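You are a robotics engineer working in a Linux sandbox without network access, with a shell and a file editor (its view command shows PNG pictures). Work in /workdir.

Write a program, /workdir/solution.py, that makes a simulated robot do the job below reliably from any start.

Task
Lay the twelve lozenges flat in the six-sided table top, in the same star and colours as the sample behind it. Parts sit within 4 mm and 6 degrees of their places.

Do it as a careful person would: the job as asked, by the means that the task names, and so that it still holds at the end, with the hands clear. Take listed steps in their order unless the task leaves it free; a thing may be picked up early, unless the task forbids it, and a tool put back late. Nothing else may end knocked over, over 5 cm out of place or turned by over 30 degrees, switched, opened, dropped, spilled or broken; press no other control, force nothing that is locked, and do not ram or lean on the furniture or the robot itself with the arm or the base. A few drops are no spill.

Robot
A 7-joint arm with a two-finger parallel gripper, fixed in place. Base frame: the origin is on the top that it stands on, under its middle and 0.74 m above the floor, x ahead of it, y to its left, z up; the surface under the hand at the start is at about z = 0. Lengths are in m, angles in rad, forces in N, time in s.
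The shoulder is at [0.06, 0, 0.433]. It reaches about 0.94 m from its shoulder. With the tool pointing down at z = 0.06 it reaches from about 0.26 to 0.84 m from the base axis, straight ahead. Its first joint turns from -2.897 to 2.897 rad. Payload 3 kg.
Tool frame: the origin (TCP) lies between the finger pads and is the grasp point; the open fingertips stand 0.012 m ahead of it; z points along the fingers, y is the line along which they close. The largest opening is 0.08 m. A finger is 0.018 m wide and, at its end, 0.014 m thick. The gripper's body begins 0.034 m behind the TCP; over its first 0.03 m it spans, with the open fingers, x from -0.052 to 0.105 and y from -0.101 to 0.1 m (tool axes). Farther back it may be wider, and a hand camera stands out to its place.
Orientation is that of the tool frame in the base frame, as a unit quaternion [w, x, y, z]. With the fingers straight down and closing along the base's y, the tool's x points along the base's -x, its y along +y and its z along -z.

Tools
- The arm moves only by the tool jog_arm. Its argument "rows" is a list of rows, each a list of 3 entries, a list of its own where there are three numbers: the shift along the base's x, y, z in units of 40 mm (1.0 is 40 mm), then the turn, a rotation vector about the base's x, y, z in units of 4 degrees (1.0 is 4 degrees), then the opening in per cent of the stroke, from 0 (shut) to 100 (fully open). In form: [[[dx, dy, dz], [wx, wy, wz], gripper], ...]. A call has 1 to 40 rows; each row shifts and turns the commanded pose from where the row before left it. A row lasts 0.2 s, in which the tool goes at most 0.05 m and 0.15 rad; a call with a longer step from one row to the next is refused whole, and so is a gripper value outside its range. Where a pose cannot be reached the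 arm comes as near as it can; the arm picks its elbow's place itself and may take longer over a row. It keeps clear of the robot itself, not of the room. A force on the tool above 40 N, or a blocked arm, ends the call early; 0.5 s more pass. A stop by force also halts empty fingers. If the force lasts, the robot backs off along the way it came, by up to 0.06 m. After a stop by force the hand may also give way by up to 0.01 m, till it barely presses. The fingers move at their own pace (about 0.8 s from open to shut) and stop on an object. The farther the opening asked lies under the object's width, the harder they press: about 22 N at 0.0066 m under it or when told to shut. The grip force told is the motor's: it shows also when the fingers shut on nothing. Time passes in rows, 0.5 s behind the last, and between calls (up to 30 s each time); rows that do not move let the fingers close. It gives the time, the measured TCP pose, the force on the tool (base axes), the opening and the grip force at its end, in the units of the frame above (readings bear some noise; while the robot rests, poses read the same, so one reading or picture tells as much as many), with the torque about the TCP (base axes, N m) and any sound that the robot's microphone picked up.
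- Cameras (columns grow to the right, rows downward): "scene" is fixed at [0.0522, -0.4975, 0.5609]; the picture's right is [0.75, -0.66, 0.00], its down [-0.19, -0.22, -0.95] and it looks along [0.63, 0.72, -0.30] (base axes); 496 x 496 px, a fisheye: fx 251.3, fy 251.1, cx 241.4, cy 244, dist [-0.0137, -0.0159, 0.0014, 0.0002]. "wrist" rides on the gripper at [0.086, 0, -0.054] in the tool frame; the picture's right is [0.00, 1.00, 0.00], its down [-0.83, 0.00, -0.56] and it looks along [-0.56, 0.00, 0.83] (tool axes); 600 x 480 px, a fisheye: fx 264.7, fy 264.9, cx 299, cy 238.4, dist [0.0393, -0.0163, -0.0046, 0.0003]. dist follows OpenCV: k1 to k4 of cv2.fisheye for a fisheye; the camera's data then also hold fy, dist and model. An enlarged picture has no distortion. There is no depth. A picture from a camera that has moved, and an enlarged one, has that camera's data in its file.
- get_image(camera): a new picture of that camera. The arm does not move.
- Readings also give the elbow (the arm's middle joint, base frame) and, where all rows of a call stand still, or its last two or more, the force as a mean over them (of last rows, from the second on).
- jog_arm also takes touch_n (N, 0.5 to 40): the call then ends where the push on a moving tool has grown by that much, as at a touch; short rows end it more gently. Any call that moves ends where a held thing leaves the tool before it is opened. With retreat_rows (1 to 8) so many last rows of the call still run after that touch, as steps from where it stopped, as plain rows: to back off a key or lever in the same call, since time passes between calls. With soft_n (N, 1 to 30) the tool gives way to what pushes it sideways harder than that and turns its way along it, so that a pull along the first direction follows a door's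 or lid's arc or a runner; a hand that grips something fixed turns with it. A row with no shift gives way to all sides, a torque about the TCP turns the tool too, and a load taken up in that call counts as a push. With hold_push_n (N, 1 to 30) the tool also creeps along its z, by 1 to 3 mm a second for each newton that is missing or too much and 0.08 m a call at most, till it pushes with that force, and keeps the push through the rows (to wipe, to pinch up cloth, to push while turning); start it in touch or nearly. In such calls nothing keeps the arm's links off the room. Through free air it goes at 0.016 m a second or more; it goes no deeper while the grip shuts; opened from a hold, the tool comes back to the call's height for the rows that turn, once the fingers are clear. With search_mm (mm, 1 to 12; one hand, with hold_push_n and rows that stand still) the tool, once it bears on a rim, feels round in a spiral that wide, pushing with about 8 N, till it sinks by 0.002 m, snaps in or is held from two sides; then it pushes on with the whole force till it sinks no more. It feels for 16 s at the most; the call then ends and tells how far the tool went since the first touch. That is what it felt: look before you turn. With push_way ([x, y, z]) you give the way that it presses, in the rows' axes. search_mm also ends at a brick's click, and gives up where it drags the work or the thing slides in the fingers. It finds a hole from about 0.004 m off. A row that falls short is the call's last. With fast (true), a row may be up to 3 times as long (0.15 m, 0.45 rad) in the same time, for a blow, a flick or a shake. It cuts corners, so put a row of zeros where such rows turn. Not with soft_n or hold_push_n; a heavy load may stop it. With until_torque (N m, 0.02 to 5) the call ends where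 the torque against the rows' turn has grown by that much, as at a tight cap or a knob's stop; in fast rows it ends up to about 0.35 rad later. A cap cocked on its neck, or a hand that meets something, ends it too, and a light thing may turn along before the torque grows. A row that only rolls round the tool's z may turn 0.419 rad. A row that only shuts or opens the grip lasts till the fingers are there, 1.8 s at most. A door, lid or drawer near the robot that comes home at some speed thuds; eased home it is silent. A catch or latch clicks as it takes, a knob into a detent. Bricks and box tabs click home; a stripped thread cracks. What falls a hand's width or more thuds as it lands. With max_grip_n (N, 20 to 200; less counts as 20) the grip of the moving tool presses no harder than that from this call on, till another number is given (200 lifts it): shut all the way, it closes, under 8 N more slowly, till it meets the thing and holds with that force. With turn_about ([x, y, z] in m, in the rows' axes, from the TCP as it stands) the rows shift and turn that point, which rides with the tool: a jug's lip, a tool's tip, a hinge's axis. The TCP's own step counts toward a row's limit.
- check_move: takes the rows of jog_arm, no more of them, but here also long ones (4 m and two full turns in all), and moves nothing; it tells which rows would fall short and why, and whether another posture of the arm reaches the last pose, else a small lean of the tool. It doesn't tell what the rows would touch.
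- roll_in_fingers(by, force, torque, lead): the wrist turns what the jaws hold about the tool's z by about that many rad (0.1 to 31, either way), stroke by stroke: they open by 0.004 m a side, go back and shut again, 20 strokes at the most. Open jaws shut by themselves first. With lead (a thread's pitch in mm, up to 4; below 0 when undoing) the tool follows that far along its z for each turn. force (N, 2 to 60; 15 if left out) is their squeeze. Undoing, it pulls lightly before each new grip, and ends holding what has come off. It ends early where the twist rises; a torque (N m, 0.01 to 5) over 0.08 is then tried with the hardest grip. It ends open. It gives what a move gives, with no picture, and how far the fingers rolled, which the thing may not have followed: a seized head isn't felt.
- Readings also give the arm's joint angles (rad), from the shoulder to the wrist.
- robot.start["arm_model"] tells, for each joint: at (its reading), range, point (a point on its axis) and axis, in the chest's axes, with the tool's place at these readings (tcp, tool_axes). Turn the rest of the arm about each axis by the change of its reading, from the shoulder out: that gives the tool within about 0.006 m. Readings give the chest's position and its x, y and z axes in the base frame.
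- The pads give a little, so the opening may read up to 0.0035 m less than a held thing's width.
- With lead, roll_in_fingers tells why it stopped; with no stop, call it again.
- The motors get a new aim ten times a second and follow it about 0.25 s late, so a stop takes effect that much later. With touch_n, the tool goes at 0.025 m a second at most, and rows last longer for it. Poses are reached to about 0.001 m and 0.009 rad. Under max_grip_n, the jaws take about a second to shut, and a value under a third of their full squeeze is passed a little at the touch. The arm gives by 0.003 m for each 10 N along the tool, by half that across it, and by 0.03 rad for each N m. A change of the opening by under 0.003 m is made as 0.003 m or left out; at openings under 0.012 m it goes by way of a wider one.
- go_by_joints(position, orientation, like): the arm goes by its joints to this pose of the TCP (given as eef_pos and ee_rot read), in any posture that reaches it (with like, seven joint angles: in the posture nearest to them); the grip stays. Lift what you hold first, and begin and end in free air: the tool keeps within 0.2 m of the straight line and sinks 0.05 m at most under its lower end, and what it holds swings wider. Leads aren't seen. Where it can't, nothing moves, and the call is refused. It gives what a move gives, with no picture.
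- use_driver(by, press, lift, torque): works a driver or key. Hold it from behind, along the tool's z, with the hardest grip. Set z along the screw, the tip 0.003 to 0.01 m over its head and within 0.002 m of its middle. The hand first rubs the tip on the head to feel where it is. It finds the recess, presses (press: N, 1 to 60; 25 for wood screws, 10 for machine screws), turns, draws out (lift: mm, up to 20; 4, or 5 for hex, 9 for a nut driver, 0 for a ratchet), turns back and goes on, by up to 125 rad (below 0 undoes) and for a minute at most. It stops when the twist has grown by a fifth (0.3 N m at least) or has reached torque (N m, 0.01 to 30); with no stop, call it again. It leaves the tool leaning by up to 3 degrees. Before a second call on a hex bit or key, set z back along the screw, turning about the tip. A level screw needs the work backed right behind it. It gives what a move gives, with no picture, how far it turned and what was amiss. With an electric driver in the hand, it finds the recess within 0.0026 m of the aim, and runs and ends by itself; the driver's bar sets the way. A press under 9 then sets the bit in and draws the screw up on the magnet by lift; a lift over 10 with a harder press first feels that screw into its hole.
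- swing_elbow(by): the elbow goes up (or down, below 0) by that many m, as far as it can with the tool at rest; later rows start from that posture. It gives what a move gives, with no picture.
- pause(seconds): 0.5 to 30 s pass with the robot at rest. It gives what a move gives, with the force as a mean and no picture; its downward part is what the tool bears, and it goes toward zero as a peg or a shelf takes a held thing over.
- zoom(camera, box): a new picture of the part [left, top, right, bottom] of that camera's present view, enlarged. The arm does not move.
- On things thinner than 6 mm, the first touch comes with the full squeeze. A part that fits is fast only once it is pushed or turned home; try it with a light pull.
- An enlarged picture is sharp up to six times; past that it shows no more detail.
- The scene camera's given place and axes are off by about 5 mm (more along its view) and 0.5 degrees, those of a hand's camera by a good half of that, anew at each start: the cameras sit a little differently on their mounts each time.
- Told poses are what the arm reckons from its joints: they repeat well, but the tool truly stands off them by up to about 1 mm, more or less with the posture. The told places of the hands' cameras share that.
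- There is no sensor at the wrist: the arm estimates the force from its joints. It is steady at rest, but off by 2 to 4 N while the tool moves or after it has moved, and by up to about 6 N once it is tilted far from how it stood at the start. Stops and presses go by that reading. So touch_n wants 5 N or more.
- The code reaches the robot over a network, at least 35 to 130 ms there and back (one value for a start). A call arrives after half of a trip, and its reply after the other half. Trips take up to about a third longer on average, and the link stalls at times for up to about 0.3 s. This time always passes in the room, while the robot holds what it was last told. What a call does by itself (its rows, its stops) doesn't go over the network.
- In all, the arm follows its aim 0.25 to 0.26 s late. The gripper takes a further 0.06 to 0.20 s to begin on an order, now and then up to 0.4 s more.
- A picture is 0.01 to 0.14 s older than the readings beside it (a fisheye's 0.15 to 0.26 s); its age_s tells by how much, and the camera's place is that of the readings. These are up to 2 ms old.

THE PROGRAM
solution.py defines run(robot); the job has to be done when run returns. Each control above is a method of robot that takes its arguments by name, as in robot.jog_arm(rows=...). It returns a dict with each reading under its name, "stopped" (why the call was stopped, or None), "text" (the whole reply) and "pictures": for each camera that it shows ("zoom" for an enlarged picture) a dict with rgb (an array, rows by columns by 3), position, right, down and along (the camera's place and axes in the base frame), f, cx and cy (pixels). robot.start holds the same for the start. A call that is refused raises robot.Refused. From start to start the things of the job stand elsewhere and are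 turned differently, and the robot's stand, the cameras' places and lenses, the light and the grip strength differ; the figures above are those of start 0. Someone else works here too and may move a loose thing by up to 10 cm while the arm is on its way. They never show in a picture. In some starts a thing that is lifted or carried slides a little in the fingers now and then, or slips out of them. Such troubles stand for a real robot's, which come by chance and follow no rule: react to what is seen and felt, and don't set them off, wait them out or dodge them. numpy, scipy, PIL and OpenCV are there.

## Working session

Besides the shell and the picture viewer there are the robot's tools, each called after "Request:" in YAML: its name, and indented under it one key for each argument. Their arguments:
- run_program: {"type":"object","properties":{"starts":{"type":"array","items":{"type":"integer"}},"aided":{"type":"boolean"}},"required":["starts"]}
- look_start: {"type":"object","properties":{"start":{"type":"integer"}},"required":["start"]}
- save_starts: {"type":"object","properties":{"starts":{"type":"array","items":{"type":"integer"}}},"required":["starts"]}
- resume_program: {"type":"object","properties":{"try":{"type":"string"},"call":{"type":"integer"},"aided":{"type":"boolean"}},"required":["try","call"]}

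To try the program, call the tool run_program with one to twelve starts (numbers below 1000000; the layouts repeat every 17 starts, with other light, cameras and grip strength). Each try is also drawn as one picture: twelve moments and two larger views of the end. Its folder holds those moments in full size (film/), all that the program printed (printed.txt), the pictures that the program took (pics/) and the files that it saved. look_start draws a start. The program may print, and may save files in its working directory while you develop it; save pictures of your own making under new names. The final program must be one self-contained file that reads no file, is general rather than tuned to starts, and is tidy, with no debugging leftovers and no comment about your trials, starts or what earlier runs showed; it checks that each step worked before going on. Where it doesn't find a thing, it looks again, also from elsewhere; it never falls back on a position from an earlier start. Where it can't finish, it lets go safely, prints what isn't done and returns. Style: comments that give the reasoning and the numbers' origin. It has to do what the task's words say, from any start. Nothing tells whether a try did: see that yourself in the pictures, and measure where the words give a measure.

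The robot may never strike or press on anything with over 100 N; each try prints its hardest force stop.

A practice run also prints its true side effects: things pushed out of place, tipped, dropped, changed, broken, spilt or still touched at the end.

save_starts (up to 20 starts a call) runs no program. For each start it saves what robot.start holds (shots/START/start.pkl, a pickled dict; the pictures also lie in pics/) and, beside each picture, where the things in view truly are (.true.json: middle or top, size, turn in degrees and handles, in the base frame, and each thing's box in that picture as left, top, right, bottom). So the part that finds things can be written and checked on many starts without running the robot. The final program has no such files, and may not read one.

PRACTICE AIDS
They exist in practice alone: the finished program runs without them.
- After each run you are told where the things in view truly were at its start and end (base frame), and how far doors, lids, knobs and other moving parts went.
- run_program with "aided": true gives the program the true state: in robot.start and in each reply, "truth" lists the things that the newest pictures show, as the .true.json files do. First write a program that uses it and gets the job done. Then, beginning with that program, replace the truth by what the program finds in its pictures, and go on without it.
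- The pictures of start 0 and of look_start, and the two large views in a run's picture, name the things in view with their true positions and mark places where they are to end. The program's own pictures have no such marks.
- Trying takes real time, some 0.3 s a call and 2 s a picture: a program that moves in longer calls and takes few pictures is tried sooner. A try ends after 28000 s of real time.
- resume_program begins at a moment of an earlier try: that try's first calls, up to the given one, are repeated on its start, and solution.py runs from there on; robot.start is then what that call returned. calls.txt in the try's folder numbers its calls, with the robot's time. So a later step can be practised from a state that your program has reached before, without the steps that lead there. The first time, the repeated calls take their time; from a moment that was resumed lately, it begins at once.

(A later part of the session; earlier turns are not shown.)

```bash
cd /workdir; cat src/p3_finding.py; cat /tmp/v/d11.py; cat dev/build.sh
```

```text
# ---------------------------------------------------------------- finding things

WOODS = 3                               # a light one, a red one and a dark one

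# Bright light washes a wood's colour out. These axes discount that: along each, one wood varies
# by about 0.25 between sun and shade, while the woods lie 1.5 and more apart on the first.
TONE_AXES = np.array([[0.5, 1.85, -1], [0, 0.3, 0.6], [-0.4, 0, 0]])

# How far a fallen piece may be from the pose where its outline showed: x, y, z and turns.
TILTED = [0.007, 0.007, 0.005, 0.2, 0.2, 0.1]
STANDING = [0.007, 0.007, 0.003, 0.04, 0.04, 0.08]


def best_views(views, pose):
    """The four nearest views of a lozenge's face. At a low angle any clutter would pass for one,
    but the face of one that stands is seen no better from above."""
    shown = [view for view in views if view.squareness(pose) > 0.45 - 0.1 * tilt_of(pose)
             and np.isfinite(view.colours(apply(pose, FACE))).mean() > 0.7]
    return sorted(shown, key=lambda view: view.pixel_size(pose[:3, 3]))[:4]


def tone_at(views, points):
    """The tone of a surface and how uneven it is, from the views that show most of its points."""
    reads, weights = [], []
    for view in views:
        colours = view.colours(points)
        colours = colours[np.isfinite(colours).all(axis=1)]
        if len(colours) > 0.7 * len(points):
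            middle = np.median(colours, axis=0)
            reads.append([*middle, abs((colours - middle) @ TONE_AXES[0]).mean()])
            weights.append(view.pixel_size(points.mean(axis=0)) ** -2)
    mean = np.average(reads, axis=0, weights=weights) if reads else np.full(4, np.nan)
    return TONE_AXES @ mean[:3], mean[3]


def wall_contrast(views, pose):
    """A gap between laid pieces has a lozenge's outline too, but shows their walls within it.

    Gives how far the tone differs between where a wall would be and the floor before it: under
    0.3 on a piece, over 0.6 in a gap. The median is taken, since shadows spoil single values.
    """
    depth, contrasts = 0.009, []
    for view in views:
        eye = apply(inverse(pose), view.pose[:3, 3])
        for start, end, normal in zip(LOZENGE.starts, LOZENGE.ends, LOZENGE.normals):
            inset = depth * (FLATS / 2 - normal @ eye) / np.linalg.norm(eye)
            if inset > 0.001 + 3 * view.pixel_size(pose[:3, 3]):
                side = np.linspace(start, end, 15)[4:-4]
                wall, _ = tone_at([view], apply(pose, side - (0, 0, depth)))
                floor, _ = tone_at([view], apply(pose, side - (0, 0, THICK) - 0.006 * normal))
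                contrasts.append(np.linalg.norm(wall - floor))
    return np.median(list(filter(np.isfinite, contrasts)) or 0)


def stands_out(views, pose, ring):
    """How far a face's colour is from that at a ring of points, against how much both vary.

    A lozenge on the bench gives 2 and more; clutter with its outline gives about 1 or less.
    """
    ratios = []
    for view in views:
        face, around = view.colours(apply(pose, 1.35 * FACE)), view.colours(ring)
        if np.isfinite(around).any():
            middles = [np.nanmedian(colours, axis=0) for colours in (face, around)]
            spread = sum(np.nanpercentile(np.linalg.norm(colours - middle, axis=1), share)
                         for colours, middle, share in zip((face, around), middles, (85, 50)))
            ratios.append(np.linalg.norm(middles[0] - middles[1]) / spread)
    return np.median(ratios or 0)


def find_tray(views):
    """The likeliest pose of the tray, up to a sixth of a turn, or None."""
    seeds = outline_candidates(views, TRAY, np.array([0.3, 0, RIM_Z]), 0.75, 0.005)
    fits = [fit(views, TRAY, seed, [0.005, 0.005, 0.002, 0.005, 0.005, 0.04])
            for seed in itertools.islice(seeds, 4)]
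    pose, (_, support) = max(fits, key=lambda found: found[1][1], default=(None, (0, 0)))
    return pose if support > 0.4 else None


def find_sample(views, tray):
    """The pose of the sample's face, with x up along it, or None.

    It is looked for behind each side of the tray that faces away from the robot. No colours are
    assumed: the right pose is the one where each cell is of one colour and its neighbours differ.
    """
    cells = pattern(1.5 * SIDE, FLATS)
    spots = np.array([apply(cell, 0.62 * np.vstack([LOZENGE.starts, FACE[12]])) for cell in cells])
    first, second = np.array([pair for pair in itertools.combinations(range(12), 2)
                              if apart(cells[pair[0]], cells[pair[1]]) < 1.05 * SIDE]).T
    upright = frame(turn=(0, SAMPLE_LEAN - np.pi / 2, 0))

    def best(stands):
        points = np.array([apply(stand @ upright, spots) for stand in stands])
        merit = np.zeros(len(stands))
        for view in views:
            colours = view.colours(points.reshape(len(stands), -1, 3)).reshape(points.shape)
            mean = colours.mean(axis=2)
            uneven = np.linalg.norm(colours - mean[:, :, None], axis=3).mean(axis=2)
            contrast = np.linalg.norm(mean[:, first] - mean[:, second], axis=2)
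            merit += np.nansum(np.tanh(contrast) - np.tanh(uneven[:, first] + uneven[:, second]),
                               axis=1)
        return stands[np.argmax(merit)], merit.max()

    outward = tray[:3, 3] - (*AXIS, 0)
    sides = [level(*tray[:2, 3], SAMPLE_Z, yaw) for yaw in yaw_of(tray) + np.arange(6) * np.pi / 3
             if heading(yaw) @ outward > 0]
    offsets = [level(x, y, 0, yaw) for x in np.arange(0.17, 0.37, 0.015)
               for y in np.arange(-0.2, 0.2, 0.012) for yaw in np.radians(np.arange(-24, 25, 8))]
    stand, _ = max((best([side @ offset for offset in offsets]) for side in sides),
                   key=lambda found: found[1])
    stand, merit = best([stand @ level(0.004 * x, 0.003 * y, 0, 0.03 * yaw)
                         for x, y, yaw in itertools.product(range(-4, 5), repeat=3)])
    # One clear view of the whole pattern gives about 0.6 for each of its 18 joints.
    return stand @ upright if merit > 9 else None


def read_sample(views, sample):
    """Each wood's tone and each cell's wood, or None if a cell is not in view."""
    tones = np.array([[tone_at([view], apply(sample @ cell, FACE))[0] for view in views]
                      for cell in pattern(1.5 * SIDE, FLATS)])
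    if np.isnan(tones).all(axis=1).any():
        return None
    tones = np.nanmedian(tones, axis=1)         # glare or a shadow may spoil one view
    kinds = fclusterdata(tones, WOODS, "maxclust", method="ward") - 1
    return np.array([tones[kinds == k].mean(axis=0) for k in range(WOODS)]), kinds


def find_held(view, pose):
    """The pose of the lozenge in the fingers, given its last one, or None; in the tool frame.

    Between the pads it can slide along the tool's x and z, and tip about its y. One view easily
    mistakes the foot of a side for its top, so the fit is begun from several such poses.
    """
    def merit(pose):
        edges = find_edges(view, LOZENGE, pose, 0.0012)
        return edges.merits(pose, np.zeros((1, 6)))[0] if edges else 0

    slides = itertools.product((0, -0.004, 0.004), [0], (0, 0.004, 0.008), [0], (0, -0.1, 0.1), [0])
    fits = [fit([view], LOZENGE, advanced(pose, np.array(slide)),
                [0.0013, 0.0005, 0.0013, 0.004, 0.03, 0.004]) for slide in slides]
    merits = [merit(pose) for pose, _ in fits]
    merits[0] += 0.4        # of about 15: in doubt, it has not moved
    pose, (_, support) = fits[np.argmax(merits)]
    return pose if support > 0.7 else None


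def flat(off):
    """How far a lozenge that lies flat may be from its supposed pose."""
    return [off, off, 0.0001, 0.001, 0.001, off / FLATS]


def facing(sample):
    """The way from the sample's front to its back."""
    return np.arctan2(-sample[0, 1], sample[1, 1])


@dataclass(eq=False)
class Lozenge:
    """A piece as last seen, or a cell of the pattern as it is to be filled."""
    pose: np.ndarray
    wood: int = -1
    tone: np.ndarray = None
    uneven: float = 0.0
    support: float = 0.0
    slides: int = 0

    @property
    def is_flat(self):
        """Whether it lies on the bench or on the tray's floor, and not on an edge or another."""
        return tilt_of(self.pose) < 0.04 and self.pose[2, 3] < LAID_Z + 0.003

    def lies_in(self, cell, shift=0.003, turn=np.radians(4)):
        """The limits are those of the task, 4 mm and 6 degrees, less the error of measuring."""
        miss = difference(aligned(self.pose, cell.pose), cell.pose)
        return (self.wood == cell.wood and np.linalg.norm(miss[:3]) < shift
                and np.linalg.norm(miss[3:]) < turn)


class Bench:
    """What is known of the things on the bench."""

    def __init__(self, tray, sample, woods, kinds):
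        # The sample is copied as if it were laid on its back: its top is the tray's far side.
        yaw = max(yaw_of(tray) + np.arange(6) * np.pi / 3,
                  key=lambda yaw: np.cos(yaw - facing(sample)))
        self.tray = level(*tray[:2, 3], RIM_Z, yaw)
        self.sample = sample
        self.woods = woods
        laid = shifted(self.tray, (0, 0, LAID_Z - RIM_Z))
        self.cells = [Lozenge(laid @ cell, kind)
                      for cell, kind in zip(pattern(CORNER_RADIUS, STAR_RADIUS), kinds)]
        self.pieces = []

    def fixtures(self, points):
        """The points' distance from the sample, and from a wall that may stand right behind it."""
        foot = level(*self.sample[:2, 3], SAMPLE_FOOT.height, facing(self.sample))
        return np.min([SAMPLE.clearance(apply(inverse(self.sample), points)),
                       SAMPLE_FOOT.clearance(apply(inverse(foot), points)),
                       (foot[:3, 3] - points) @ self.tray[:3, 0] + SAMPLE.height], axis=0)

    def clearance(self, points, skip=None):
        """The points' distance from the bench, the tray and the near pieces but one."""
        local = apply(inverse(self.tray), points)
        in_recess = np.minimum(-RECESS.outside(local), local[..., 2] + RECESS.height)
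        gaps = np.minimum(points[..., 2], np.maximum(TRAY.clearance(local), in_recess))
        low, high = points.reshape(-1, 3).min(axis=0), points.reshape(-1, 3).max(axis=0)
        for piece in self.pieces:
            middle = piece.pose[:3, 3]
            if piece is not skip and np.linalg.norm(middle - np.clip(middle, low, high)) < 0.075:
                gaps = np.minimum(gaps, LOZENGE.clearance(apply(inverse(piece.pose), points)))
        return gaps

    def room(self, pose, skip=None):
        """The gap all round a lozenge at this pose, taken at half its height."""
        points = np.vstack([LOZENGE.rim, FACE]) - (0, 0, THICK / 2)
        return self.clearance(apply(pose, points), skip).min()

    def over_tray(self, pose):
        return TRAY.outside(apply(inverse(self.tray) @ pose, LOZENGE.rim)).min() < -0.003

    def anchor(self, view, skip=None):
        """Corrects a view's pose by the edges of the tray and then of the pieces laid in it.

        The told pose is off by a millimetre or two, differently in each posture of the arm.
        Gives the correction.
        """
        parts = [(TRAY, self.tray, None)] + [
            (LOZENGE, piece.pose, piece) for piece in self.pieces
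            if piece is not skip and any(piece.lies_in(cell) for cell in self.cells)]
        tray = self.tray
        for reach, count in ((0.004, 1), (0.002, None), (0.0015, None)):
            seen = []
            for shape, pose, piece in parts[:count]:
                offset = inverse(self.tray) @ pose
                back = self.tray @ inverse(tray)
                edges = find_edges(view, shape, tray @ offset, reach,
                                   lambda points: self.clearance(apply(back, points), piece))
                if edges:
                    edges.points = apply(offset, edges.points)
                    edges.sigma = np.hypot(edges.sigma, 0.0005 if piece else 0)
                    seen.append(edges)
            tray = settle(seen, tray, self.tray, [0.0012, 0.0012, 0.0005] + [0.003] * 3, reach)
        fix = self.tray @ inverse(tray)
        view.tool = fix @ view.tool
        return fix

    def measure(self, views, pose, sigma, known=None):
        """The lozenge that lies within about sigma of pose, or None if there is none.

        A new one has to show all four sides; of one that is known, three will do.
        """
        views = best_views(views, pose)
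        pose, (worst, mean) = fit(views, LOZENGE, pose, sigma,
                                  lambda points: self.clearance(points, known))
        if (known or worst > 0.25) and mean > 0.68:
            return Lozenge(pose, -1, *tone_at(views, apply(pose, FACE)), mean)
        return None

    def is_piece(self, views, piece):
        """Whether what has a lozenge's outline is of one of the woods and has room where it is."""
        pose = piece.pose
        if not (np.linalg.norm(self.woods - piece.tone, axis=1).min() < 2.5 and piece.uneven < 0.35
                and self.room(pose) > -0.003 and self.fixtures(apply(pose, FACE)).min() > 0
                and self.clearance(apply(pose, FACE - (0, 0, THICK))).min() > -0.005):
            return False
        if self.over_tray(pose):
            return pose[2, 3] > LAID_Z + 0.005 or wall_contrast(views, pose) < 0.45
        # Clutter seldom has the whole outline. Else it has to differ from the bare bench round it.
        ring = apply(pose, 1.9 * LOZENGE.rim - (0, 0, THICK / 2))
        bare = self.clearance(ring) > np.minimum(0.006, ring[:, 2] - 0.001)
        return (piece.is_flat and piece.support > 0.9
                or bare.any() and stands_out(best_views(views, pose), pose, ring[bare]) > 1.4)

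    def take_stock(self, views, earlier):
        """Finds the pieces: flat on the bench, flat in the tray, and then in any other pose."""
        def is_short():
            return len(self.pieces) < len(self.cells)

        def add(seeds, sigma, support=0.0):
            found = [piece for seed in seeds if (piece := self.measure(views, seed, sigma))]
            for piece in sorted(found, key=lambda piece: -piece.support):
                if is_short() and piece.support > support and self.is_piece(views, piece):
                    self.pieces.append(piece)

        def seeds(height, reach, count, possible, shape=LOZENGE):
            if not is_short():
                return []
            middle = np.array([*self.tray[:2, 3], height])
            outlines = outline_candidates(views, shape, middle, reach, 0.004)
            return list(itertools.islice((seed for seed in outlines if possible(seed)
                                          and self.room(seed) > -0.007
                                          and self.fixtures(seed[:3, 3]) > 0), count))

        def on_bench(pose):
            return not self.over_tray(pose) and apart(pose, level(*AXIS, 0, 0)) < 0.87

        def raised(pose):
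            """Height and tilt can be told only from near. Known outlines are not tried again."""
            return apart(pose, level(*AXIS, 0, 0)) < 0.68 and not any(
                apart(pose, piece.pose) < 0.025 and piece.pose[2, 3] > pose[2, 3] - 0.012
                and abs(pose[:3, 0] @ piece.pose[:3, 1]) < 0.3 for piece in self.pieces)

        def empty_cells():
            return [cell.pose for cell in self.cells if self.room(cell.pose) > -0.007]

        add(seeds(THICK, 0.66, 30, on_bench), flat(0.003))
        add(empty_cells(), flat(0.0015), 0.85)
        add(empty_cells() + seeds(LAID_Z, TRAY_INNER, 20, self.over_tray), flat(0.003))
        for height in (0.026, 0.034, 0.042):
            add(seeds(height, 0.6, 25, raised), TILTED, 0.8)
        tops = seeds(FLATS + FLOOR_Z / 2, 0.6, 30, raised, LOZENGE_SIDE)
        add([pose for top in tops for pose in standing(top)], STANDING, 0.85)
        # A fallen piece may hide others. What cannot be made out under it has not moved.
        for fallen in [piece for piece in self.pieces if not piece.is_flat]:
            for view in views:
                view.blank(apply(fallen.pose, LOZENGE.corners(0.002)))
            add(empty_cells(), flat(0.002))
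            self.pieces += [piece for piece in earlier if apart(piece.pose, fallen.pose) < 0.08
                            and piece.is_flat and self.room(piece.pose) > -0.003]
        self.sort_woods()

    def sort_woods(self):
        """Gives each piece its wood. The sample is lit otherwise than the bench, so the tones are
        matched as a set, which a common shift does not upset. Then the pieces' own tones count."""
        tones = np.array([piece.tone for piece in self.pieces]).reshape(-1, 3)
        kinds = np.array([cell.wood for cell in self.cells])
        misfit = ((tones[:, None] - self.woods[kinds]) ** 2).sum(axis=2)
        pieces, cells = linear_sum_assignment(misfit)
        for wood in set(kinds[cells]):
            self.woods[wood] = np.median(tones[pieces[kinds[cells] == wood]], axis=0)
        for piece in self.pieces:
            piece.wood = np.argmin(np.linalg.norm(self.woods - piece.tone, axis=1))
import sys; sys.path.insert(0,'/workdir/dev')
from rl import *
name='029_start6006';L=rlog(name)
for a,b in surveys(name)[1:2]+surveys(name)[3:4]:
    B,V=replay(L,a,b,False);B.pieces=bench(L[b+1]).pieces
    T=level(.153,.183,THICK,np.radians(-50))
    C=list(outline_candidates(V,LOZENGE,np.array([*B.tray[:2,3],THICK]),.66,.004))
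    for i,c in enumerate(C):
        if apart(c,T)<.02: print('seed',i,(1000*c[:2,3]).round(),np.degrees(yaw_of(c)).round(),'over',B.over_tray(c),'room %.1f'%(1000*B.room(c)))
    bv=best_views(V,T);print(len(bv),fit(bv,LOZENGE,T,flat(.003),B.clearance)[1])
    p=B.measure(V,T,flat(.003))
    if p: print(p.support,p.uneven,np.linalg.norm(B.woods-p.tone,axis=1).round(2),'room %.1f'%(1000*B.room(p.pose)),'over',B.over_tray(p.pose),B.is_piece(V,p))
ims=[]
for v in bv:
    im=draw(v,[(LOZENGE,T)],[find_edges(v,LOZENGE,T,.002)],2);x,y=(2*v.pixels(T[None,:3,3])[0]).astype(int)
    im=np.pad(im,((200,200),(200,200),(0,0)));ims.append(im[y+50:y+350,x+50:x+350])
mont(ims,4,'/tmp/v/a.png')
#!/bin/bash
cd /workdir
if [ "$1" = final ]; then cat src/p*.py > solution.py; else cat src/p*.py dev/wrap.py $1 > solution.py; fi
python -c "import solution" && wc -l solution.py; rm -rf __pycache__
```

```bash
cd /workdir; cat src/p4_arm.py
```

```text
# ---------------------------------------------------------------- the arm

def polar(pose):
    """A tool pose as (radius, bearing, height, roll, lean out, lean aside) about the first joint.

    Paths that are straight in these numbers go round the base, and since the roll is counted
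    within the last joint's range, they never wind that joint past its ends.
    """
    x, y = pose[:2, 3] - AXIS
    bearing = np.arctan2(y, x)
    turn = Rotation.from_rotvec((0, 0, -bearing)) * Rotation.from_matrix(pose[:3, :3] @ DOWN)
    roll = 2 * np.arctan2(*turn.as_quat()[2:])
    aside, out, _ = (turn * Rotation.from_rotvec((0, 0, -roll))).as_rotvec()
    roll = (roll - ROLL_MIDDLE + np.pi) % (2 * np.pi) + ROLL_MIDDLE - np.pi
    return np.array([np.hypot(x, y), bearing, pose[2, 3], roll, out, aside])


def from_polar(radius, bearing, height, roll=0.0, out=0.0, aside=0.0):
    pose = level(*(AXIS + radius * heading(bearing)[:2]), height, bearing)
    pose = pose @ frame(turn=(aside, out, 0)) @ level(0, 0, 0, roll)
    pose[:3, :3] = pose[:3, :3] @ DOWN
    return pose


def path(poses, length=0.045, angle=0.135):
    """The steps from the first pose through the others; by default just under a row's limits."""
    def between(a, b, count):
        return [from_polar(*numbers) for numbers in np.linspace(a, b, count + 1)]

    steps = []
    for a, b in itertools.pairwise(map(polar, poses)):
        sixths = np.array([difference(*pair) for pair in itertools.pairwise(between(a, b, 6))])
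        longest = (np.linalg.norm(sixths.reshape(6, 2, 3), axis=2) / (length, angle)).max()
        steps += between(a, b, int(np.ceil(6 * longest - 1e-3)))[1:]
    return steps


class Arm:
    """Moves the tool to poses in the base frame and takes pictures with the hand camera."""

    def __init__(self, robot):
        self.robot = robot
        self._read(robot.start)
        camera = robot.start["pictures"]["wrist"]
        axes = Rotation.from_matrix(np.transpose([camera[k] for k in ("right", "down", "along")]))
        self.mount = inverse(self.pose) @ frame(camera["position"], axes.as_rotvec())
        self.aim = self.pose
        self.opening = self.width

    def _read(self, reply):
        w, *xyz = reply["ee_rot"]
        self.pose = frame(reply["eef_pos"], Rotation.from_quat([*xyz, w]).as_rotvec())
        self.width = reply["width"]
        self.swivel = abs(reply["joint angles"][2])     # 0 with the elbow straight up

    def _rows(self, steps):
        changes = [difference(b, a) for a, b in itertools.pairwise([self.aim, *steps])]
        return [[(change[:3] / 0.04).tolist(), (np.degrees(change[3:]) / 4).tolist(),
                 float(np.clip(100 * self.opening / STROKE, 0, 100))] for change in changes]

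    def _jog(self, steps, **guard):
        """Runs the steps; false if they were stopped or fell short."""
        for first in range(0, len(steps), 40):
            part = steps[first:first + 40]
            reply = self.robot.jog_arm(rows=self._rows(part), **guard)
            self._read(reply)
            miss = difference(self.pose, part[-1])
            if reply["stopped"] or np.linalg.norm(miss[:3]) > 0.006 or abs(miss[3:]).max() > 0.04:
                self.aim = self.pose
                return False
            # Rows count from the commanded pose, which is not told. Friction leaves the tool a
            # little short of it, so the reckoning is drawn only half way to each reading.
            self.aim = advanced(part[-1], miss / 2)
        return True

    def move(self, *poses):
        """Through free air at full speed. A still row lets the arm settle for a picture."""
        return self._jog(path([self.aim, *poses]) + [poses[-1]])

    def feel(self, *poses):
        """Slowly, ending at a touch of 7 N; on the move the force reading is off by up to 4 N."""
        return self._jog(path([self.aim, *poses], 0.0025, 0.02) + [poses[-1]], touch_n=7)

    def press_along(self, *poses):
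        """Slowly through the poses, at whatever height keeps the tool pressing down with 8 N."""
        steps = [shifted(step, (0, 0, self.aim[2, 3] - step[2, 3]))
                 for step in path([self.aim, *poses], 0.003, 0.025)]
        steps = [self.aim] * 4 + steps + [steps[-1] if steps else self.aim] * 2
        rows = self._rows(steps)
        for first in range(0, len(rows), 40):
            self._read(self.robot.jog_arm(rows=rows[first:first + 40], hold_push_n=8,
                                          push_way=[0, 0, -1]))
        self.aim = self.pose

    def grip(self, opening):
        self.opening = opening
        self._jog([self.aim] * 3)

    def _repose(self, control, **arguments):
        """A change of posture. Where the robot finds none, the one it has must do."""
        try:
            self._read(control(**arguments))
            self.aim = self.pose
        except self.robot.Refused:
            pass

    def raise_elbow(self):
        """The arm swings its elbow aside near the base and leaves it there, which costs reach."""
        if self.swivel > 0.3:
            self._repose(self.robot.swing_elbow, by=0.2)

    def untwist(self):
        """High above the bench: back to the plain posture, if the shoulder has turned over."""
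        if self.swivel > 1.3:
            bearing = np.clip(polar(self.pose)[1], -1, 1)
            goal = from_polar(0.4, bearing, 0.42)
            self.move(goal)
            *xyz, w = Rotation.from_matrix(goal[:3, :3]).as_quat().tolist()
            self._repose(self.robot.go_by_joints, position=goal[:3, 3].tolist(),
                         orientation=[w, *xyz], like=[bearing, -0.3, 0, 2.65, 0, 1.0, 0])

    def reaches(self, *poses):
        rows = self._rows(path([self.aim, *poses], 0.2, 0.6))
        return not rows or "would fall short" not in self.robot.check_move(rows=rows)

    def picture(self):
        reply = self.robot.get_image(camera="wrist")
        return View(reply["pictures"]["wrist"], self.pose, self.mount)

    def look(self):
        view = self.picture()
        view.blank_robot(self.width)
        return view
```

```bash
cd /workdir; cat src/p5_job.py
```

```text
# ---------------------------------------------------------------- the hand's poses

FINGER_GAP = 0.002      # the fingers stay this far from other things: the pose is good to 1 mm
OPEN = FLATS + 0.010    # the opening for taking a lozenge and for letting it go
CARRY_Z = 0.07          # of the TCP: low, so that a piece that slips does not fall far
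RING = 0.34             # a radius at which the hand turns freely between the base and the sample
LEAN = np.radians(14)   # higher up, the hand leans out so far, or the elbow would fold to its stop

# Points on the hand in the tool frame: the gripper's body, the camera across it, the wrist.
BODY = np.array(
    [(x, y, z) for z in (-0.034, -0.065, -0.1)
     for xs, ys in (((-0.034, 0, 0.034), np.linspace(-0.101, 0.101, 9)),
                    ((-0.052, 0.07, 0.105), (-0.05, 0, 0.05))) for x in xs for y in ys]
    + [heading(k * np.pi / 8) * 0.09 + (0, 0, z) for k in range(16) for z in (-0.14, -0.2, -0.3)])


def fingers(opening):
    """Points on the fingers, which are 18 x 14 mm at the tip and thicker farther up."""
    return np.array([(x, side * (opening / 2 + y), z)
                     for side in (-1, 1) for x in (-0.009, 0, 0.009)
                     for y, z in ((0.001, TIP), (0.007, TIP), (0.014, TIP), (0.02, 0))])


def fingertips_at(point, yaw, pitch):
    """The tool's pose with the middle of its tips at a point, pitched about the closing line."""
    pose = level(*point, yaw) @ frame(turn=(0, pitch, 0)) @ frame((0, 0, TIP))
    pose[:3, :3] = pose[:3, :3] @ DOWN
    return pose


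def grasps(most_pitch, depths, shifts):
    """Tool poses in a lozenge's frame that grip two parallel sides, each with a cost.

    The pads stay flat on the sides at any pitch, which extends the reach inward and outward.
    A depth is that of the fingers' lowest corner under the top; a shift runs along the sides.
    """
    yaws, pitches = np.radians((30, -30)), np.radians(np.arange(-most_pitch, most_pitch + 1, 6))
    choice = []
    for yaw, pitch, depth, shift in itertools.product(yaws, pitches, depths, shifts):
        tips = shift * heading(yaw) - (0, 0, depth - 0.009 * abs(np.sin(pitch)))
        cost = 10 * abs(pitch) + 700 * (depths[0] - depth) + 150 * abs(shift)
        choice.append((fingertips_at(tips, yaw, pitch), cost))
    return choice


# Held by its top 10 mm, a piece still enters its gap by 5 mm before the fingers have to stop.
LAYING = grasps(12, [0.010], [0])
CLEARING = grasps(42, [0.013, 0.008, 0.0045], [0, -0.01, 0.01])


def above(tool):
    return shifted(tool, (0, 0, max(CARRY_Z - tool[2, 3], 0.03)))


def backed_off(tool):
    """The pose as high as that, but on the tool's own axis."""
    return shifted(tool, tool[:3, 2] * (above(tool) - tool)[2, 3] / tool[2, 2])


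def strain(tool):
    """How awkward a pose is for the arm; infinite if it is not a centimetre inside its reach.

    By the arm's model, the tool reaches from 0.24 to 0.78 m when it points down at the bench.
    Leaning the hand adds 0.43 m per rad to that inward and 0.16 m per rad outward.
    """
    radius, _, _, roll, lean, _ = polar(tool)
    inner, outer = radius + 0.43 * lean - 0.252, 0.768 - radius - 0.16 * lean
    if min(inner, outer) < 0 or abs(roll - ROLL_MIDDLE) > np.radians(150) or tilt_of(tool) > 1:
        return np.inf
    # With no roll, the camera looks away from the robot and from glare. The inner end of the
    # reach costs more than the outer one, since there the forearm comes close to the base.
    return abs(roll) / 2 + max(0, 2 - inner / 0.015, 0.8 - outer / 0.04)


# ---------------------------------------------------------------- the job

class Setback(Exception):
    """A step did not work out. The job goes on after a fresh look at everything."""


class Job:
    def __init__(self, robot):
        self.arm = Arm(robot)
        self.bench = None
        self.held = None            # the piece in the fingers
        self.in_hand = None         # its pose in the tool frame
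        self.lain = []              # the points on the bench where pieces were first found
        self.reachable = {}         # the robot's answers, by tool pose
        self.trying = None          # the tool pose of the step under way
        self.failed = []            # those of the steps that went wrong
        self.idle = 0               # rounds since the pattern last grew

    # ---- getting about

    def is_free(self, way):
        """Whether the hand, and what it holds, can go this way without touching anything."""
        tools = path([self.arm.aim, *way], 0.02, 0.1)[1:]
        low = fingers(OPEN)
        if self.held:
            low = np.vstack([low, apply(self.in_hand, LOZENGE.rim - (0, 0, THICK))])
        return (all(self.bench.fixtures(apply(tool, BODY)).min() > 0.008
                    and self.bench.clearance(apply(tool, low)).min() > 0.005 for tool in tools)
                and self.arm.reaches(*way))

    def route(self, goal):
        """Poses that lead to the goal, or None: in to a radius where the hand can turn, round,
        and out again. It goes higher only if something is in the way."""
        ends = polar(self.arm.aim), polar(goal)
        for outer, height in ((0.42, 0), (RING, 0), (0.42, 0.1), (RING, 0.13), (RING, 0.33)):
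            (leave, up), (arrive, over) = [
                [from_polar(np.clip(radius, RING, outer), bearing, h, roll, LEAN * (h > 0.11))
                 for h in (max(z, min(height, 0.1)), max(z, height))]
                for radius, bearing, z, roll, *_ in ends]
            rise, sink = (shifted(pose, (0, 0, max(0, min(height, 0.1) - pose[2, 3])))
                          for pose in (self.arm.aim, goal))
            way = [rise, leave, up, over, arrive, sink, goal]
            if self.is_free(way):
                return way
        return None

    def travel(self, goal):
        self.arm.raise_elbow()
        way = self.route(goal)
        if not (way and self.arm.move(*way)):
            raise Setback("the move was cut short" if way else "there was no free way")

    def can_work_at(self, tool):
        """Whether the arm gets to this low pose, clear of the room and of the robot itself."""
        body = np.array([apply(pose, BODY) for pose in (tool, above(tool))])
        if self.bench.fixtures(body).min() < 0.012 or self.bench.clearance(body[0]).min() < 0.005:
            return False
        key = tool.round(3).tobytes()
        if key not in self.reachable:
            ends = [from_polar(0.36, bearing, 0.13, roll)
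                    for _, bearing, _, roll, *_ in map(polar, (self.arm.aim, tool))]
            # The pose will be corrected by a few millimetres, so it is tried that much worse.
            radius, bearing, *_ = polar(tool)
            worse = shifted(tool, 0.005 * np.sign(radius - 0.5) * heading(bearing) - (0, 0, 0.003))
            self.reachable[key] = self.arm.reaches(*ends, backed_off(worse), worse)
        return self.reachable[key]

    def effort(self, tool):
        """The cost of working at a pose. What went wrong once is next tried in another way."""
        alike = sum(apart(tool, failed) < 0.015 and abs(difference(tool, failed)[3:]).max() < 0.08
                    for failed in self.failed)
        return strain(tool) + 2 * alike

    def rise(self):
        """Up from wherever the hand is, to where it passes over everything."""
        if self.arm.aim[2, 3] < CARRY_Z - 0.005:
            self.arm.move(above(self.arm.aim))
        _, bearing, height, *_ = polar(self.arm.aim)
        inside = from_polar(RING + 0.01, bearing, max(height, 0.14), 0, LEAN)
        self.arm.move(*(self.bench and self.route(inside) or [above(self.arm.aim), inside]))
        self.arm.raise_elbow()
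        self.arm.move(from_polar(RING + 0.01, bearing, 0.33, 0, LEAN))
        self.arm.untwist()

    # ---- looking

    def survey(self):
        """Finds everything anew; after rounds that brought nothing, from more and other places."""
        attempt = max(self.idle - 1, 0)
        radius, height, turn = ((0.36, 0.33, 0), (0.38, 0.39, 10), (0.35, 0.32, -8))[attempt % 3]
        sweep = 96 if attempt else 80
        bearings = np.radians(np.arange(-sweep, sweep + 1, 32) + turn)
        if polar(self.arm.aim)[1] > 0:
            bearings = bearings[::-1]
        self.arm.opening = STROKE
        self.rise()
        views = [self.arm.look() for bearing in bearings
                 if self.arm.move(from_polar(radius, bearing, height, 0, LEAN))]
        tray = find_tray(views)
        sample = None if tray is None else find_sample(views, tray)
        if sample is None:
            raise Setback("the table top and its sample were not both found")
        # From a little higher and with the hand upright, it does not hide the sample's top.
        distance, bearing, *_ = polar(sample)
        self.arm.move(from_polar(max(distance - 0.2, 0.42), bearing, 0.40))
        views.append(self.arm.look())
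        self.arm.untwist()
        reading = read_sample(views, sample)
        if reading is None:
            raise Setback("the sample's pattern was not all in view")
        earlier = self.bench.pieces if self.bench else []
        self.bench = Bench(tray, sample, *reading)
        close = self.tray_views(np.radians(turn))
        tray = calibrate(views + close, tray, self.arm.mount)
        if tray is None:
            raise Setback("the table top was not made out from near")
        self.bench = Bench(tray, sample, *reading)
        for view in close:
            self.bench.anchor(view)
        self.bench.take_stock(views + close, earlier)
        self.lain = self.lain or [np.array([*piece.pose[:2, 3], THICK])
                                  for piece in self.bench.pieces]
        self.reachable.clear()

    def tray_views(self, turn):
        """Close views of the tray with the hand turned four ways."""
        radius, bearing, *_ = polar(self.bench.tray)
        radius = max(radius + 0.02, RING)
        views = []
        for height, roll in ((0.14, -1.3), (0.14, 2.4), (0.14, 1.2), (0.17, 0)):
            way = self.route(from_polar(radius, bearing, height, roll + turn, LEAN))
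            if way and self.arm.move(*way):
                views.append(self.arm.look())
        return views

    def recheck(self, piece):
        """Measures a piece from where the hand is, since it may have moved. Gives the change
        from true poses to those that the arm would tell there."""
        view = self.arm.look()
        fix = self.bench.anchor(view, piece) if self.bench.over_tray(piece.pose) else np.eye(4)
        sigma = flat(0.003) if piece.is_flat else [0.0015] * 3 + [0.02] * 3
        seen = self.bench.measure([view], piece.pose, sigma, piece)
        if seen is None or np.linalg.norm(seen.tone - self.bench.woods[piece.wood]) > 1.6:
            raise Setback("a lozenge is not where it was expected")
        piece.pose = seen.pose
        return inverse(fix)

    def look_at_held(self, anchor=False):
        """Measures how the piece sits in the fingers. Gives the change from true poses to told
        ones, which is found from the tray in the same picture if anchor is set."""
        if not abs(self.arm.width - FLATS) < 0.004:
            raise Setback("the fingers do not hold a lozenge")
        view = self.arm.picture()
        view.tool = np.eye(4)
        seen = find_held(view, self.in_hand)
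        if seen is None:
            raise Setback("the lozenge was not made out in the fingers")
        self.in_hand = seen
        if not anchor:
            return np.eye(4)
        view.tool = self.arm.pose
        view.blank_robot(self.arm.width)
        view.blank(apply(view.tool @ self.in_hand, LOZENGE.corners(0.002)))
        return inverse(self.bench.anchor(view))

    # ---- handling

    def take(self, piece, grasp):
        """Grips a piece and lifts it."""
        self.trying = piece.pose @ grasp
        self.arm.opening = OPEN
        self.travel(backed_off(self.trying))
        to_told = self.recheck(piece)
        tool = to_told @ piece.pose @ grasp
        self.arm.move(shifted(tool, -0.022 * tool[:3, 2]))
        if not self.arm.feel(tool):
            raise Setback("the fingers did not get down beside the lozenge")
        self.arm.grip(0)
        self.held, self.in_hand = piece, inverse(grasp)
        self.bench.pieces.remove(piece)
        self.arm.move(backed_off(tool))
        self.look_at_held()

    def drop_needed(self, tool):
        """How far above this pose the piece is let go, so that the fingers touch nothing."""
        lifts = np.arange(0, 0.03, 0.0005)
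        points = apply(tool, np.vstack([fingers(FLATS), fingers(OPEN + 0.002)]))
        gaps = self.bench.clearance(points + lifts[:, None, None] * (0, 0, 1)).min(axis=1)
        return lifts[np.argmax(np.r_[gaps[:-1] >= FINGER_GAP, True])]

    def way_in(self, goal):
        """The pose near the goal at which a piece goes down with the widest gap round it."""
        shifts = [np.array([x, y, 0]) * 0.0004 for x in range(-9, 10) for y in range(-9, 10)]
        return shifted(goal, max(shifts, key=lambda shift: (
            min(self.bench.room(shifted(goal, shift)), 0.003) - 0.15 * np.linalg.norm(shift))))

    def insert(self, goal):
        """Lowers the held piece into its gap in the tray, as far as the fingers allow.

        They cannot enter the joints, so they stop just above the neighbours or the rim. If the
        piece catches on an edge, it is lifted, measured again and tried a little to one side.
        """
        def tool_for(place, height):
            return shifted(to_told @ place @ inverse(self.in_hand), (0, 0, height))

        widest = self.way_in(goal)
        to_told = self.look_at_held(anchor=True)
        for attempt in range(5):
            entry = shifted(widest, 0.0007 * bool(attempt) * heading(attempt * np.pi / 2))
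            self.arm.feel(tool_for(entry, THICK + 0.004))
            to_told = self.look_at_held(anchor=True)
            drop = max(self.drop_needed(place @ inverse(self.in_hand)) for place in (entry, goal))
            if drop > THICK - 0.002:
                raise Setback("the lozenge sits too deep in the fingers")
            self.arm.move(tool_for(entry, THICK + 0.002))
            self.arm.feel(tool_for(entry, drop))
            if self.arm.pose[2, 3] < tool_for(entry, drop + 0.002)[2, 3]:
                self.arm.feel(tool_for(goal, drop))
                return
        raise Setback("the lozenge did not go into its gap")

    def lay(self, goal):
        """Lays the held piece down at the goal, and checks that it lies there."""
        self.trying = goal @ inverse(self.in_hand)
        self.travel(above(self.trying))
        if self.bench.over_tray(goal):
            self.insert(goal)
        else:
            self.look_at_held()
            tool = goal @ inverse(self.in_hand)
            self.arm.move(shifted(tool, (0, 0, THICK + 0.008)))
            self.arm.feel(tool)
            if self.arm.pose[2, 3] > tool[2, 3] + 0.005:
< truncated lines 310-342 >
        self.arm.opening = OPEN
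        self.travel(above(shifted(self.trying, (0, 0, 0.03 * tilt_of(piece.pose)))))
        to_told = self.recheck(piece)
        start, end = (to_told @ tool for tool in ends(*contact))
        self.arm.grip(0)
        self.arm.move(shifted(start, (0, 0, 0.01 + 0.025 * tilt_of(piece.pose))))
        if self.arm.feel(shifted(start, (0, 0, -0.01))):
            raise Setback("the fingers did not meet the lozenge's top")
        # The arm and the pads give about 1.5 mm before the piece follows.
        way = (end - start)[:3, 3] * (1, 1, 0)
        end = shifted(end, 0.0015 * way / (np.linalg.norm(way) + 1e-9))
        wiggle = [] if piece.is_flat else np.linspace(0, 2 * np.pi, 7)
        self.arm.press_along(end, *(shifted(end, 0.003 * heading(a)) for a in wiggle), end)
        self.arm.move(above(self.arm.aim))
        self.arm.grip(OPEN)
        piece.pose = goal
        self.recheck(piece)
        return True

    def push(self, start, end, yaws, opening):
        """Moves the fingertips from one point to another, or up to a touch; false if the arm
        cannot get there."""
        pushes = [[fingertips_at(point, yaw, pitch) for point in (start, end)]
                  for yaw in yaws for pitch in np.radians((0, 12, -12))]
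        for first, last in sorted(pushes, key=lambda push: self.effort(push[1]) + tilt_of(push[1])):
            if all(strain(tool) < np.inf and self.can_work_at(tool) for tool in (first, last)):
                self.trying = last
                self.arm.opening = opening
                self.travel(above(first))
                self.arm.feel(first, last)
                clear = shifted(self.arm.aim, (start - end) / 10)
                self.arm.move(clear, above(clear))
                return True
        return False

    def topple(self, piece):
        """Pushes over a piece that stands on a side, with the shut fingers 10 mm under its top."""
        high = apply(piece.pose, (0, 0, -THICK / 2)) + (0, 0, FLATS / 2 - 0.01)
        yaws = yaw_of(piece.pose) + np.radians((0, 90, 180, 270))
        if any(self.push(high - 0.034 * way, high + 0.01 * way, yaws, 0)
               for way in (piece.pose[:3, 2], -piece.pose[:3, 2])):
            raise Setback("a lozenge stood on its side and was pushed over")

    def shove(self, piece, cell):
        """Pushes a piece into the corner of the tray that it is in line with; false if it is not.

        The fingers, 20 mm apart, straddle its blunt rear corner and meet it 3 mm behind that.
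        """
        goal = aligned(cell.pose, piece.pose)
        along, across, _ = apply(inverse(piece.pose), goal[:3, 3])
        start, end = (apply(pose, (0, -np.sign(across) * (SIDE / 2 + gap), -0.009))
                      for pose, gap in ((piece.pose, 0.012), (goal, 0.001)))
        yaws = yaw_of(goal) + np.radians((90, -90))
        room = self.bench.clearance(apply(fingertips_at(start, yaws[0], 0), fingers(0.02))).min()
        if not (cell in self.bench.cells[:6] and abs(along) < 0.2 * abs(across) and room > 0.002
                and self.push(start, end, yaws, 0.02)):
            return False
        self.arm.grip(OPEN)
        piece.pose = goal
        self.recheck(piece)
        return True

    def draw_out(self, piece):
        """Draws a piece that cannot be gripped 50 mm toward open bench, with the shut fingers on
        its top. If the hand leans far over, they get under the edge of the robot's plate."""
        def openness(point):
            return min(PLATE.outside(point), self.bench.fixtures(point),
                       0.85 - np.linalg.norm(point[:2] - AXIS))

        draws = []
        for yaw, lean in itertools.product(np.radians(np.arange(0, 360, 30)),
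                                           np.radians((0, 18, 36, 45, 54))):
            way = 0.05 * heading(yaw)
            gain = openness(piece.pose[:3, 3] + way) - openness(piece.pose[:3, 3])
            # The tips' lower edge bears half way out on the top; farther out the piece would tip.
            spot = max(apply(piece.pose, 0.85 * FACE), key=lambda point: point @ way)
            tips = spot + 0.009 * (np.sin(lean) * np.array([0, 0, 1]) - np.cos(lean) * heading(yaw))
            if gain > 0.02 and self.bench.room(shifted(piece.pose, way), piece) > 0.002:
                draws += [(self.effort(tool) + 3 * lean - 100 * gain, tool, shifted(tool, way))
                          for tool in (fingertips_at(tips, yaw, lean),
                                       fingertips_at(tips, yaw + np.pi, -lean))]
        for cost, start, end in sorted(draws, key=lambda draw: draw[0]):
            if cost + strain(end) < np.inf and self.can_work_at(start) and self.can_work_at(end):
                self.trying = start
                self.arm.opening = 0
                self.travel(backed_off(start))
                if not self.arm.feel(shifted(start, (0, 0, 0.005)), shifted(start, (0, 0, -0.004))):
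                    self.arm.press_along(end)
                self.arm.move(backed_off(self.arm.aim))
                raise Setback("a lozenge could not be gripped and was drawn into the open")

    def free_hand(self):
        """After a setback: lifts the hand, and sets down on the bench what it may still hold."""
        if self.arm.aim[2, 3] < CARRY_Z - 0.005:
            self.arm.move(above(self.arm.aim))
        self.arm.grip(self.arm.opening)
        if self.held and self.arm.width > 0.01:
            tools = [twin @ fingertips_at((0, 0, -0.014), np.pi / 6, 0)
                     for place in self.spare_places() for twin in twins(place)]
            for tool in sorted(tools, key=self.effort):
                way = self.can_work_at(tool) and self.route(shifted(above(tool), (0, 0, 0.02)))
                if way and self.arm.move(*way):
                    break
            if self.arm.width > 0.01:
                self.arm.feel(shifted(self.arm.aim, (0, 0, TIP + 0.003 - self.arm.aim[2, 3])))
                self.arm.grip(min(self.arm.width + 0.012, STROKE))
                self.arm.move(above(self.arm.aim))
        self.held = None

    # ---- deciding

    def open_cells(self):
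        return [cell for cell in self.bench.cells
                if not any(piece.lies_in(cell) for piece in self.bench.pieces)]

    def loose_pieces(self):
        return [piece for piece in self.bench.pieces
                if not any(piece.lies_in(cell) for cell in self.bench.cells)]

    def spare_places(self):
        """Free places where the arm works at ease. They are taken from where pieces have lain
        and half way between two such, since there is sure to be bench there."""
        def is_spare(point):
            return (self.bench.fixtures(point) > 0.1 and TRAY.outside(apply(to_tray, point)) > 0.085
                    and all(apart(frame(point), piece.pose) > 0.115 for piece in self.bench.pieces))

        to_tray = inverse(self.bench.tray)
        points = [(a + b) / 2 for a, b in itertools.combinations_with_replacement(self.lain, 2)]
        points.sort(key=lambda point: abs(np.linalg.norm(point[:2] - AXIS) - 0.48))
        return [level(*point, yaw) for point in itertools.islice(filter(is_spare, points), 3)
                for yaw in np.radians((0, 60, 120))]

    def transfer(self, pieces, goals, choice):
        """Takes one of the pieces to one of the goals with one grasp of the choice, by the
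        easiest way there is; false if there is none."""
        ways = []
        for grasp, cost in choice:
            points = apply(grasp, np.vstack([fingers(OPEN), fingers(FLATS)]))
            starts = [(self.effort(pose @ grasp), piece, pose)
                      for piece in pieces for pose in twins(piece.pose)
                      if self.bench.clearance(apply(pose, points), piece).min() > 0.0004]
            ends = [(self.effort(pose @ grasp), pose)
                    for goal in goals if starts for pose in twins(goal)]
            ways += [(cost + taking + laying, piece, start, end, grasp)
                     for taking, piece, start in starts for laying, end in ends]
        for cost, piece, start, end, grasp in sorted(ways, key=lambda way: way[0]):
            if cost < np.inf and self.can_work_at(start @ grasp) and self.can_work_at(end @ grasp):
                piece.pose = start
                self.take(piece, grasp)
                self.lay(end)
                return True
        return False

    def home_of(self, piece):
        """The open cell of its wood that a piece lies in or on, roughly, or None."""
        near = [cell for cell in self.open_cells()
                if cell.wood == piece.wood and apart(piece.pose, cell.pose) < 0.05
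                and abs(piece.pose[:2, 0] @ cell.pose[:2, 1]) < 0.5]
        return min(near, key=lambda cell: apart(piece.pose, cell.pose), default=None)

    def bring_home(self, piece, home):
        """Moves a piece that lies flat near its cell into it. Over a longer way the pads may slip
        on its top, so gripping or pushing it comes first, in two rounds out of three."""
        if (apart(piece.pose, home.pose) > 0.006 and self.bench.room(home.pose, piece) > -0.001
                and self.idle % 3 < 2
                and (self.transfer([piece], [home.pose], LAYING) or self.shove(piece, home))):
            return True
        return self.slide(piece, home.pose)

    def tidy(self, strays):
        """Deals with one of the pieces that lie askew, or in the tray but not in their places."""
        for piece in strays:
            if tilt_of(piece.pose) > 1.1:
                self.topple(piece)
            home = self.home_of(piece)
            if home and piece.is_flat and self.bring_home(piece, home):
                return True
        if self.transfer(strays, self.spare_places(), CLEARING):
            return True
        # The fingers have no room beside it. It is pressed into its own gap; or else, and every
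        # third time, it is drawn out over the edge that it leans on.
        for piece in strays:
            home = self.home_of(piece)
            if not piece.is_flat:
                uphill = -piece.pose[:2, 2] / (np.linalg.norm(piece.pose[:2, 2]) + 1e-9)
                x, y = piece.pose[:2, 3] + 0.035 * uphill
                out = level(x, y, LAID_Z + THICK, yaw_of(piece.pose))
                if self.slide(piece, home.pose if home and self.idle % 3 < 2 else out):
                    return True
        # One that lies flat in a wrong gap is freed by taking out its neighbours.
        wrong = [piece for piece in strays if piece.is_flat and not self.home_of(piece)]
        around = [other for other in self.bench.pieces if self.bench.over_tray(other.pose)
                  and any(apart(other.pose, piece.pose) < 0.11 for piece in wrong)]
        return self.transfer(around, self.spare_places(), CLEARING)

    def widen(self, cell):
        """If a gap is too narrow, slides the neighbour that juts into it back to its place."""
        refusals = sum(apart(tool, cell.pose) < 0.015 for tool in self.failed)
        if self.bench.room(self.way_in(cell.pose)) > 0.0001 + 0.0003 * refusals:
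            return False
        outline = apply(cell.pose, LOZENGE.rim - (0, 0, THICK / 2))
        laid = [(LOZENGE.clearance(apply(inverse(piece.pose), outline)).min(), piece, place.pose)
                for piece, place in itertools.product(self.bench.pieces, self.bench.cells)
                if piece.lies_in(place)]
        return any(gap < 0.0007 and self.slide(piece, place)
                   for gap, piece, place in sorted(laid, key=lambda item: item[0]))

    def nearest_workable(self, cell):
        """The cell's pose, or where the robot's own base is in the open hand's way, a pose
        farther in from which the piece can be pushed home."""
        inward = (self.bench.tray[:3, 3] - cell.pose[:3, 3]) * (1, 1, 0)
        for share in (0, 0.25, 0.48):
            pose = shifted(cell.pose, share * inward)
            tools = [twin @ grasp for grasp, _ in LAYING for twin in twins(pose)]
            tools.sort(key=tilt_of)
            if any(strain(tool) < np.inf and self.can_work_at(tool) for tool in tools):
                return pose
        return cell.pose

    def step(self):
        """Does the next thing that brings the pattern on; false if there is nothing it can do."""
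        loose = self.loose_pieces()
        if self.tidy([piece for piece in loose
                      if self.bench.over_tray(piece.pose) or not piece.is_flat]):
            return True
        # The corners come first, unless one holds the work up: they rest against the rim, and then
        # frame the star. Of each kind, the cells nearest the robot are choosiest about the grasp.
        cells = self.open_cells()
        corners = [cell for cell in cells if cell in self.bench.cells[:6]]
        cells = corners if corners and self.idle < 5 else cells
        for cell in sorted(cells, key=lambda cell: polar(cell.pose)[0]):
            goal = self.nearest_workable(cell)
            pieces = [piece for piece in loose if piece.wood == cell.wood]
            if pieces and self.bench.room(goal) > -0.003 and (
                    self.widen(cell) or self.transfer(pieces, [goal], LAYING)):
                return True
        # What lies too near or too far for a steep grasp is first put where it can be taken anew.
        wanted = [piece for piece in loose if any(piece.wood == cell.wood for cell in cells)]
        if self.transfer(wanted, self.spare_places(), CLEARING):
            return True
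        for piece in wanted:
            self.draw_out(piece)
        return False

    def work(self):
        """Surveys, and lays pieces till a step fails or none is left; then surveys again.

        The job is done when a survey finds every cell filled. It is given up after ten rounds
        in a row that brought it no further.
        """
        fewest = 13
        while self.idle < 10:
            try:
                self.trying = None
                self.survey()
                if not self.open_cells():
                    return True
                for _ in range(24):
                    if not (self.open_cells() and self.step()):
                        break
            except Setback as setback:
                print(f"Looking again: {setback}.")
                self.failed += [] if self.trying is None else [self.trying]
                self.free_hand()
            left = len(self.open_cells()) if self.bench else 13
            fewest, self.idle = min(left, fewest), 0 if left < fewest else self.idle + 1
        return False


def run(robot):
    job = Job(robot)
    done = job.work()
    job.arm.opening = STROKE
    job.rise()
    if done:
        print("All twelve lozenges lie in their places.")
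    elif job.bench:
        print(f"Not done: {len(job.open_cells())} of the twelve places are not filled.")
    else:
        print("Not done: the table top or its sample was not found; nothing was moved.")
```

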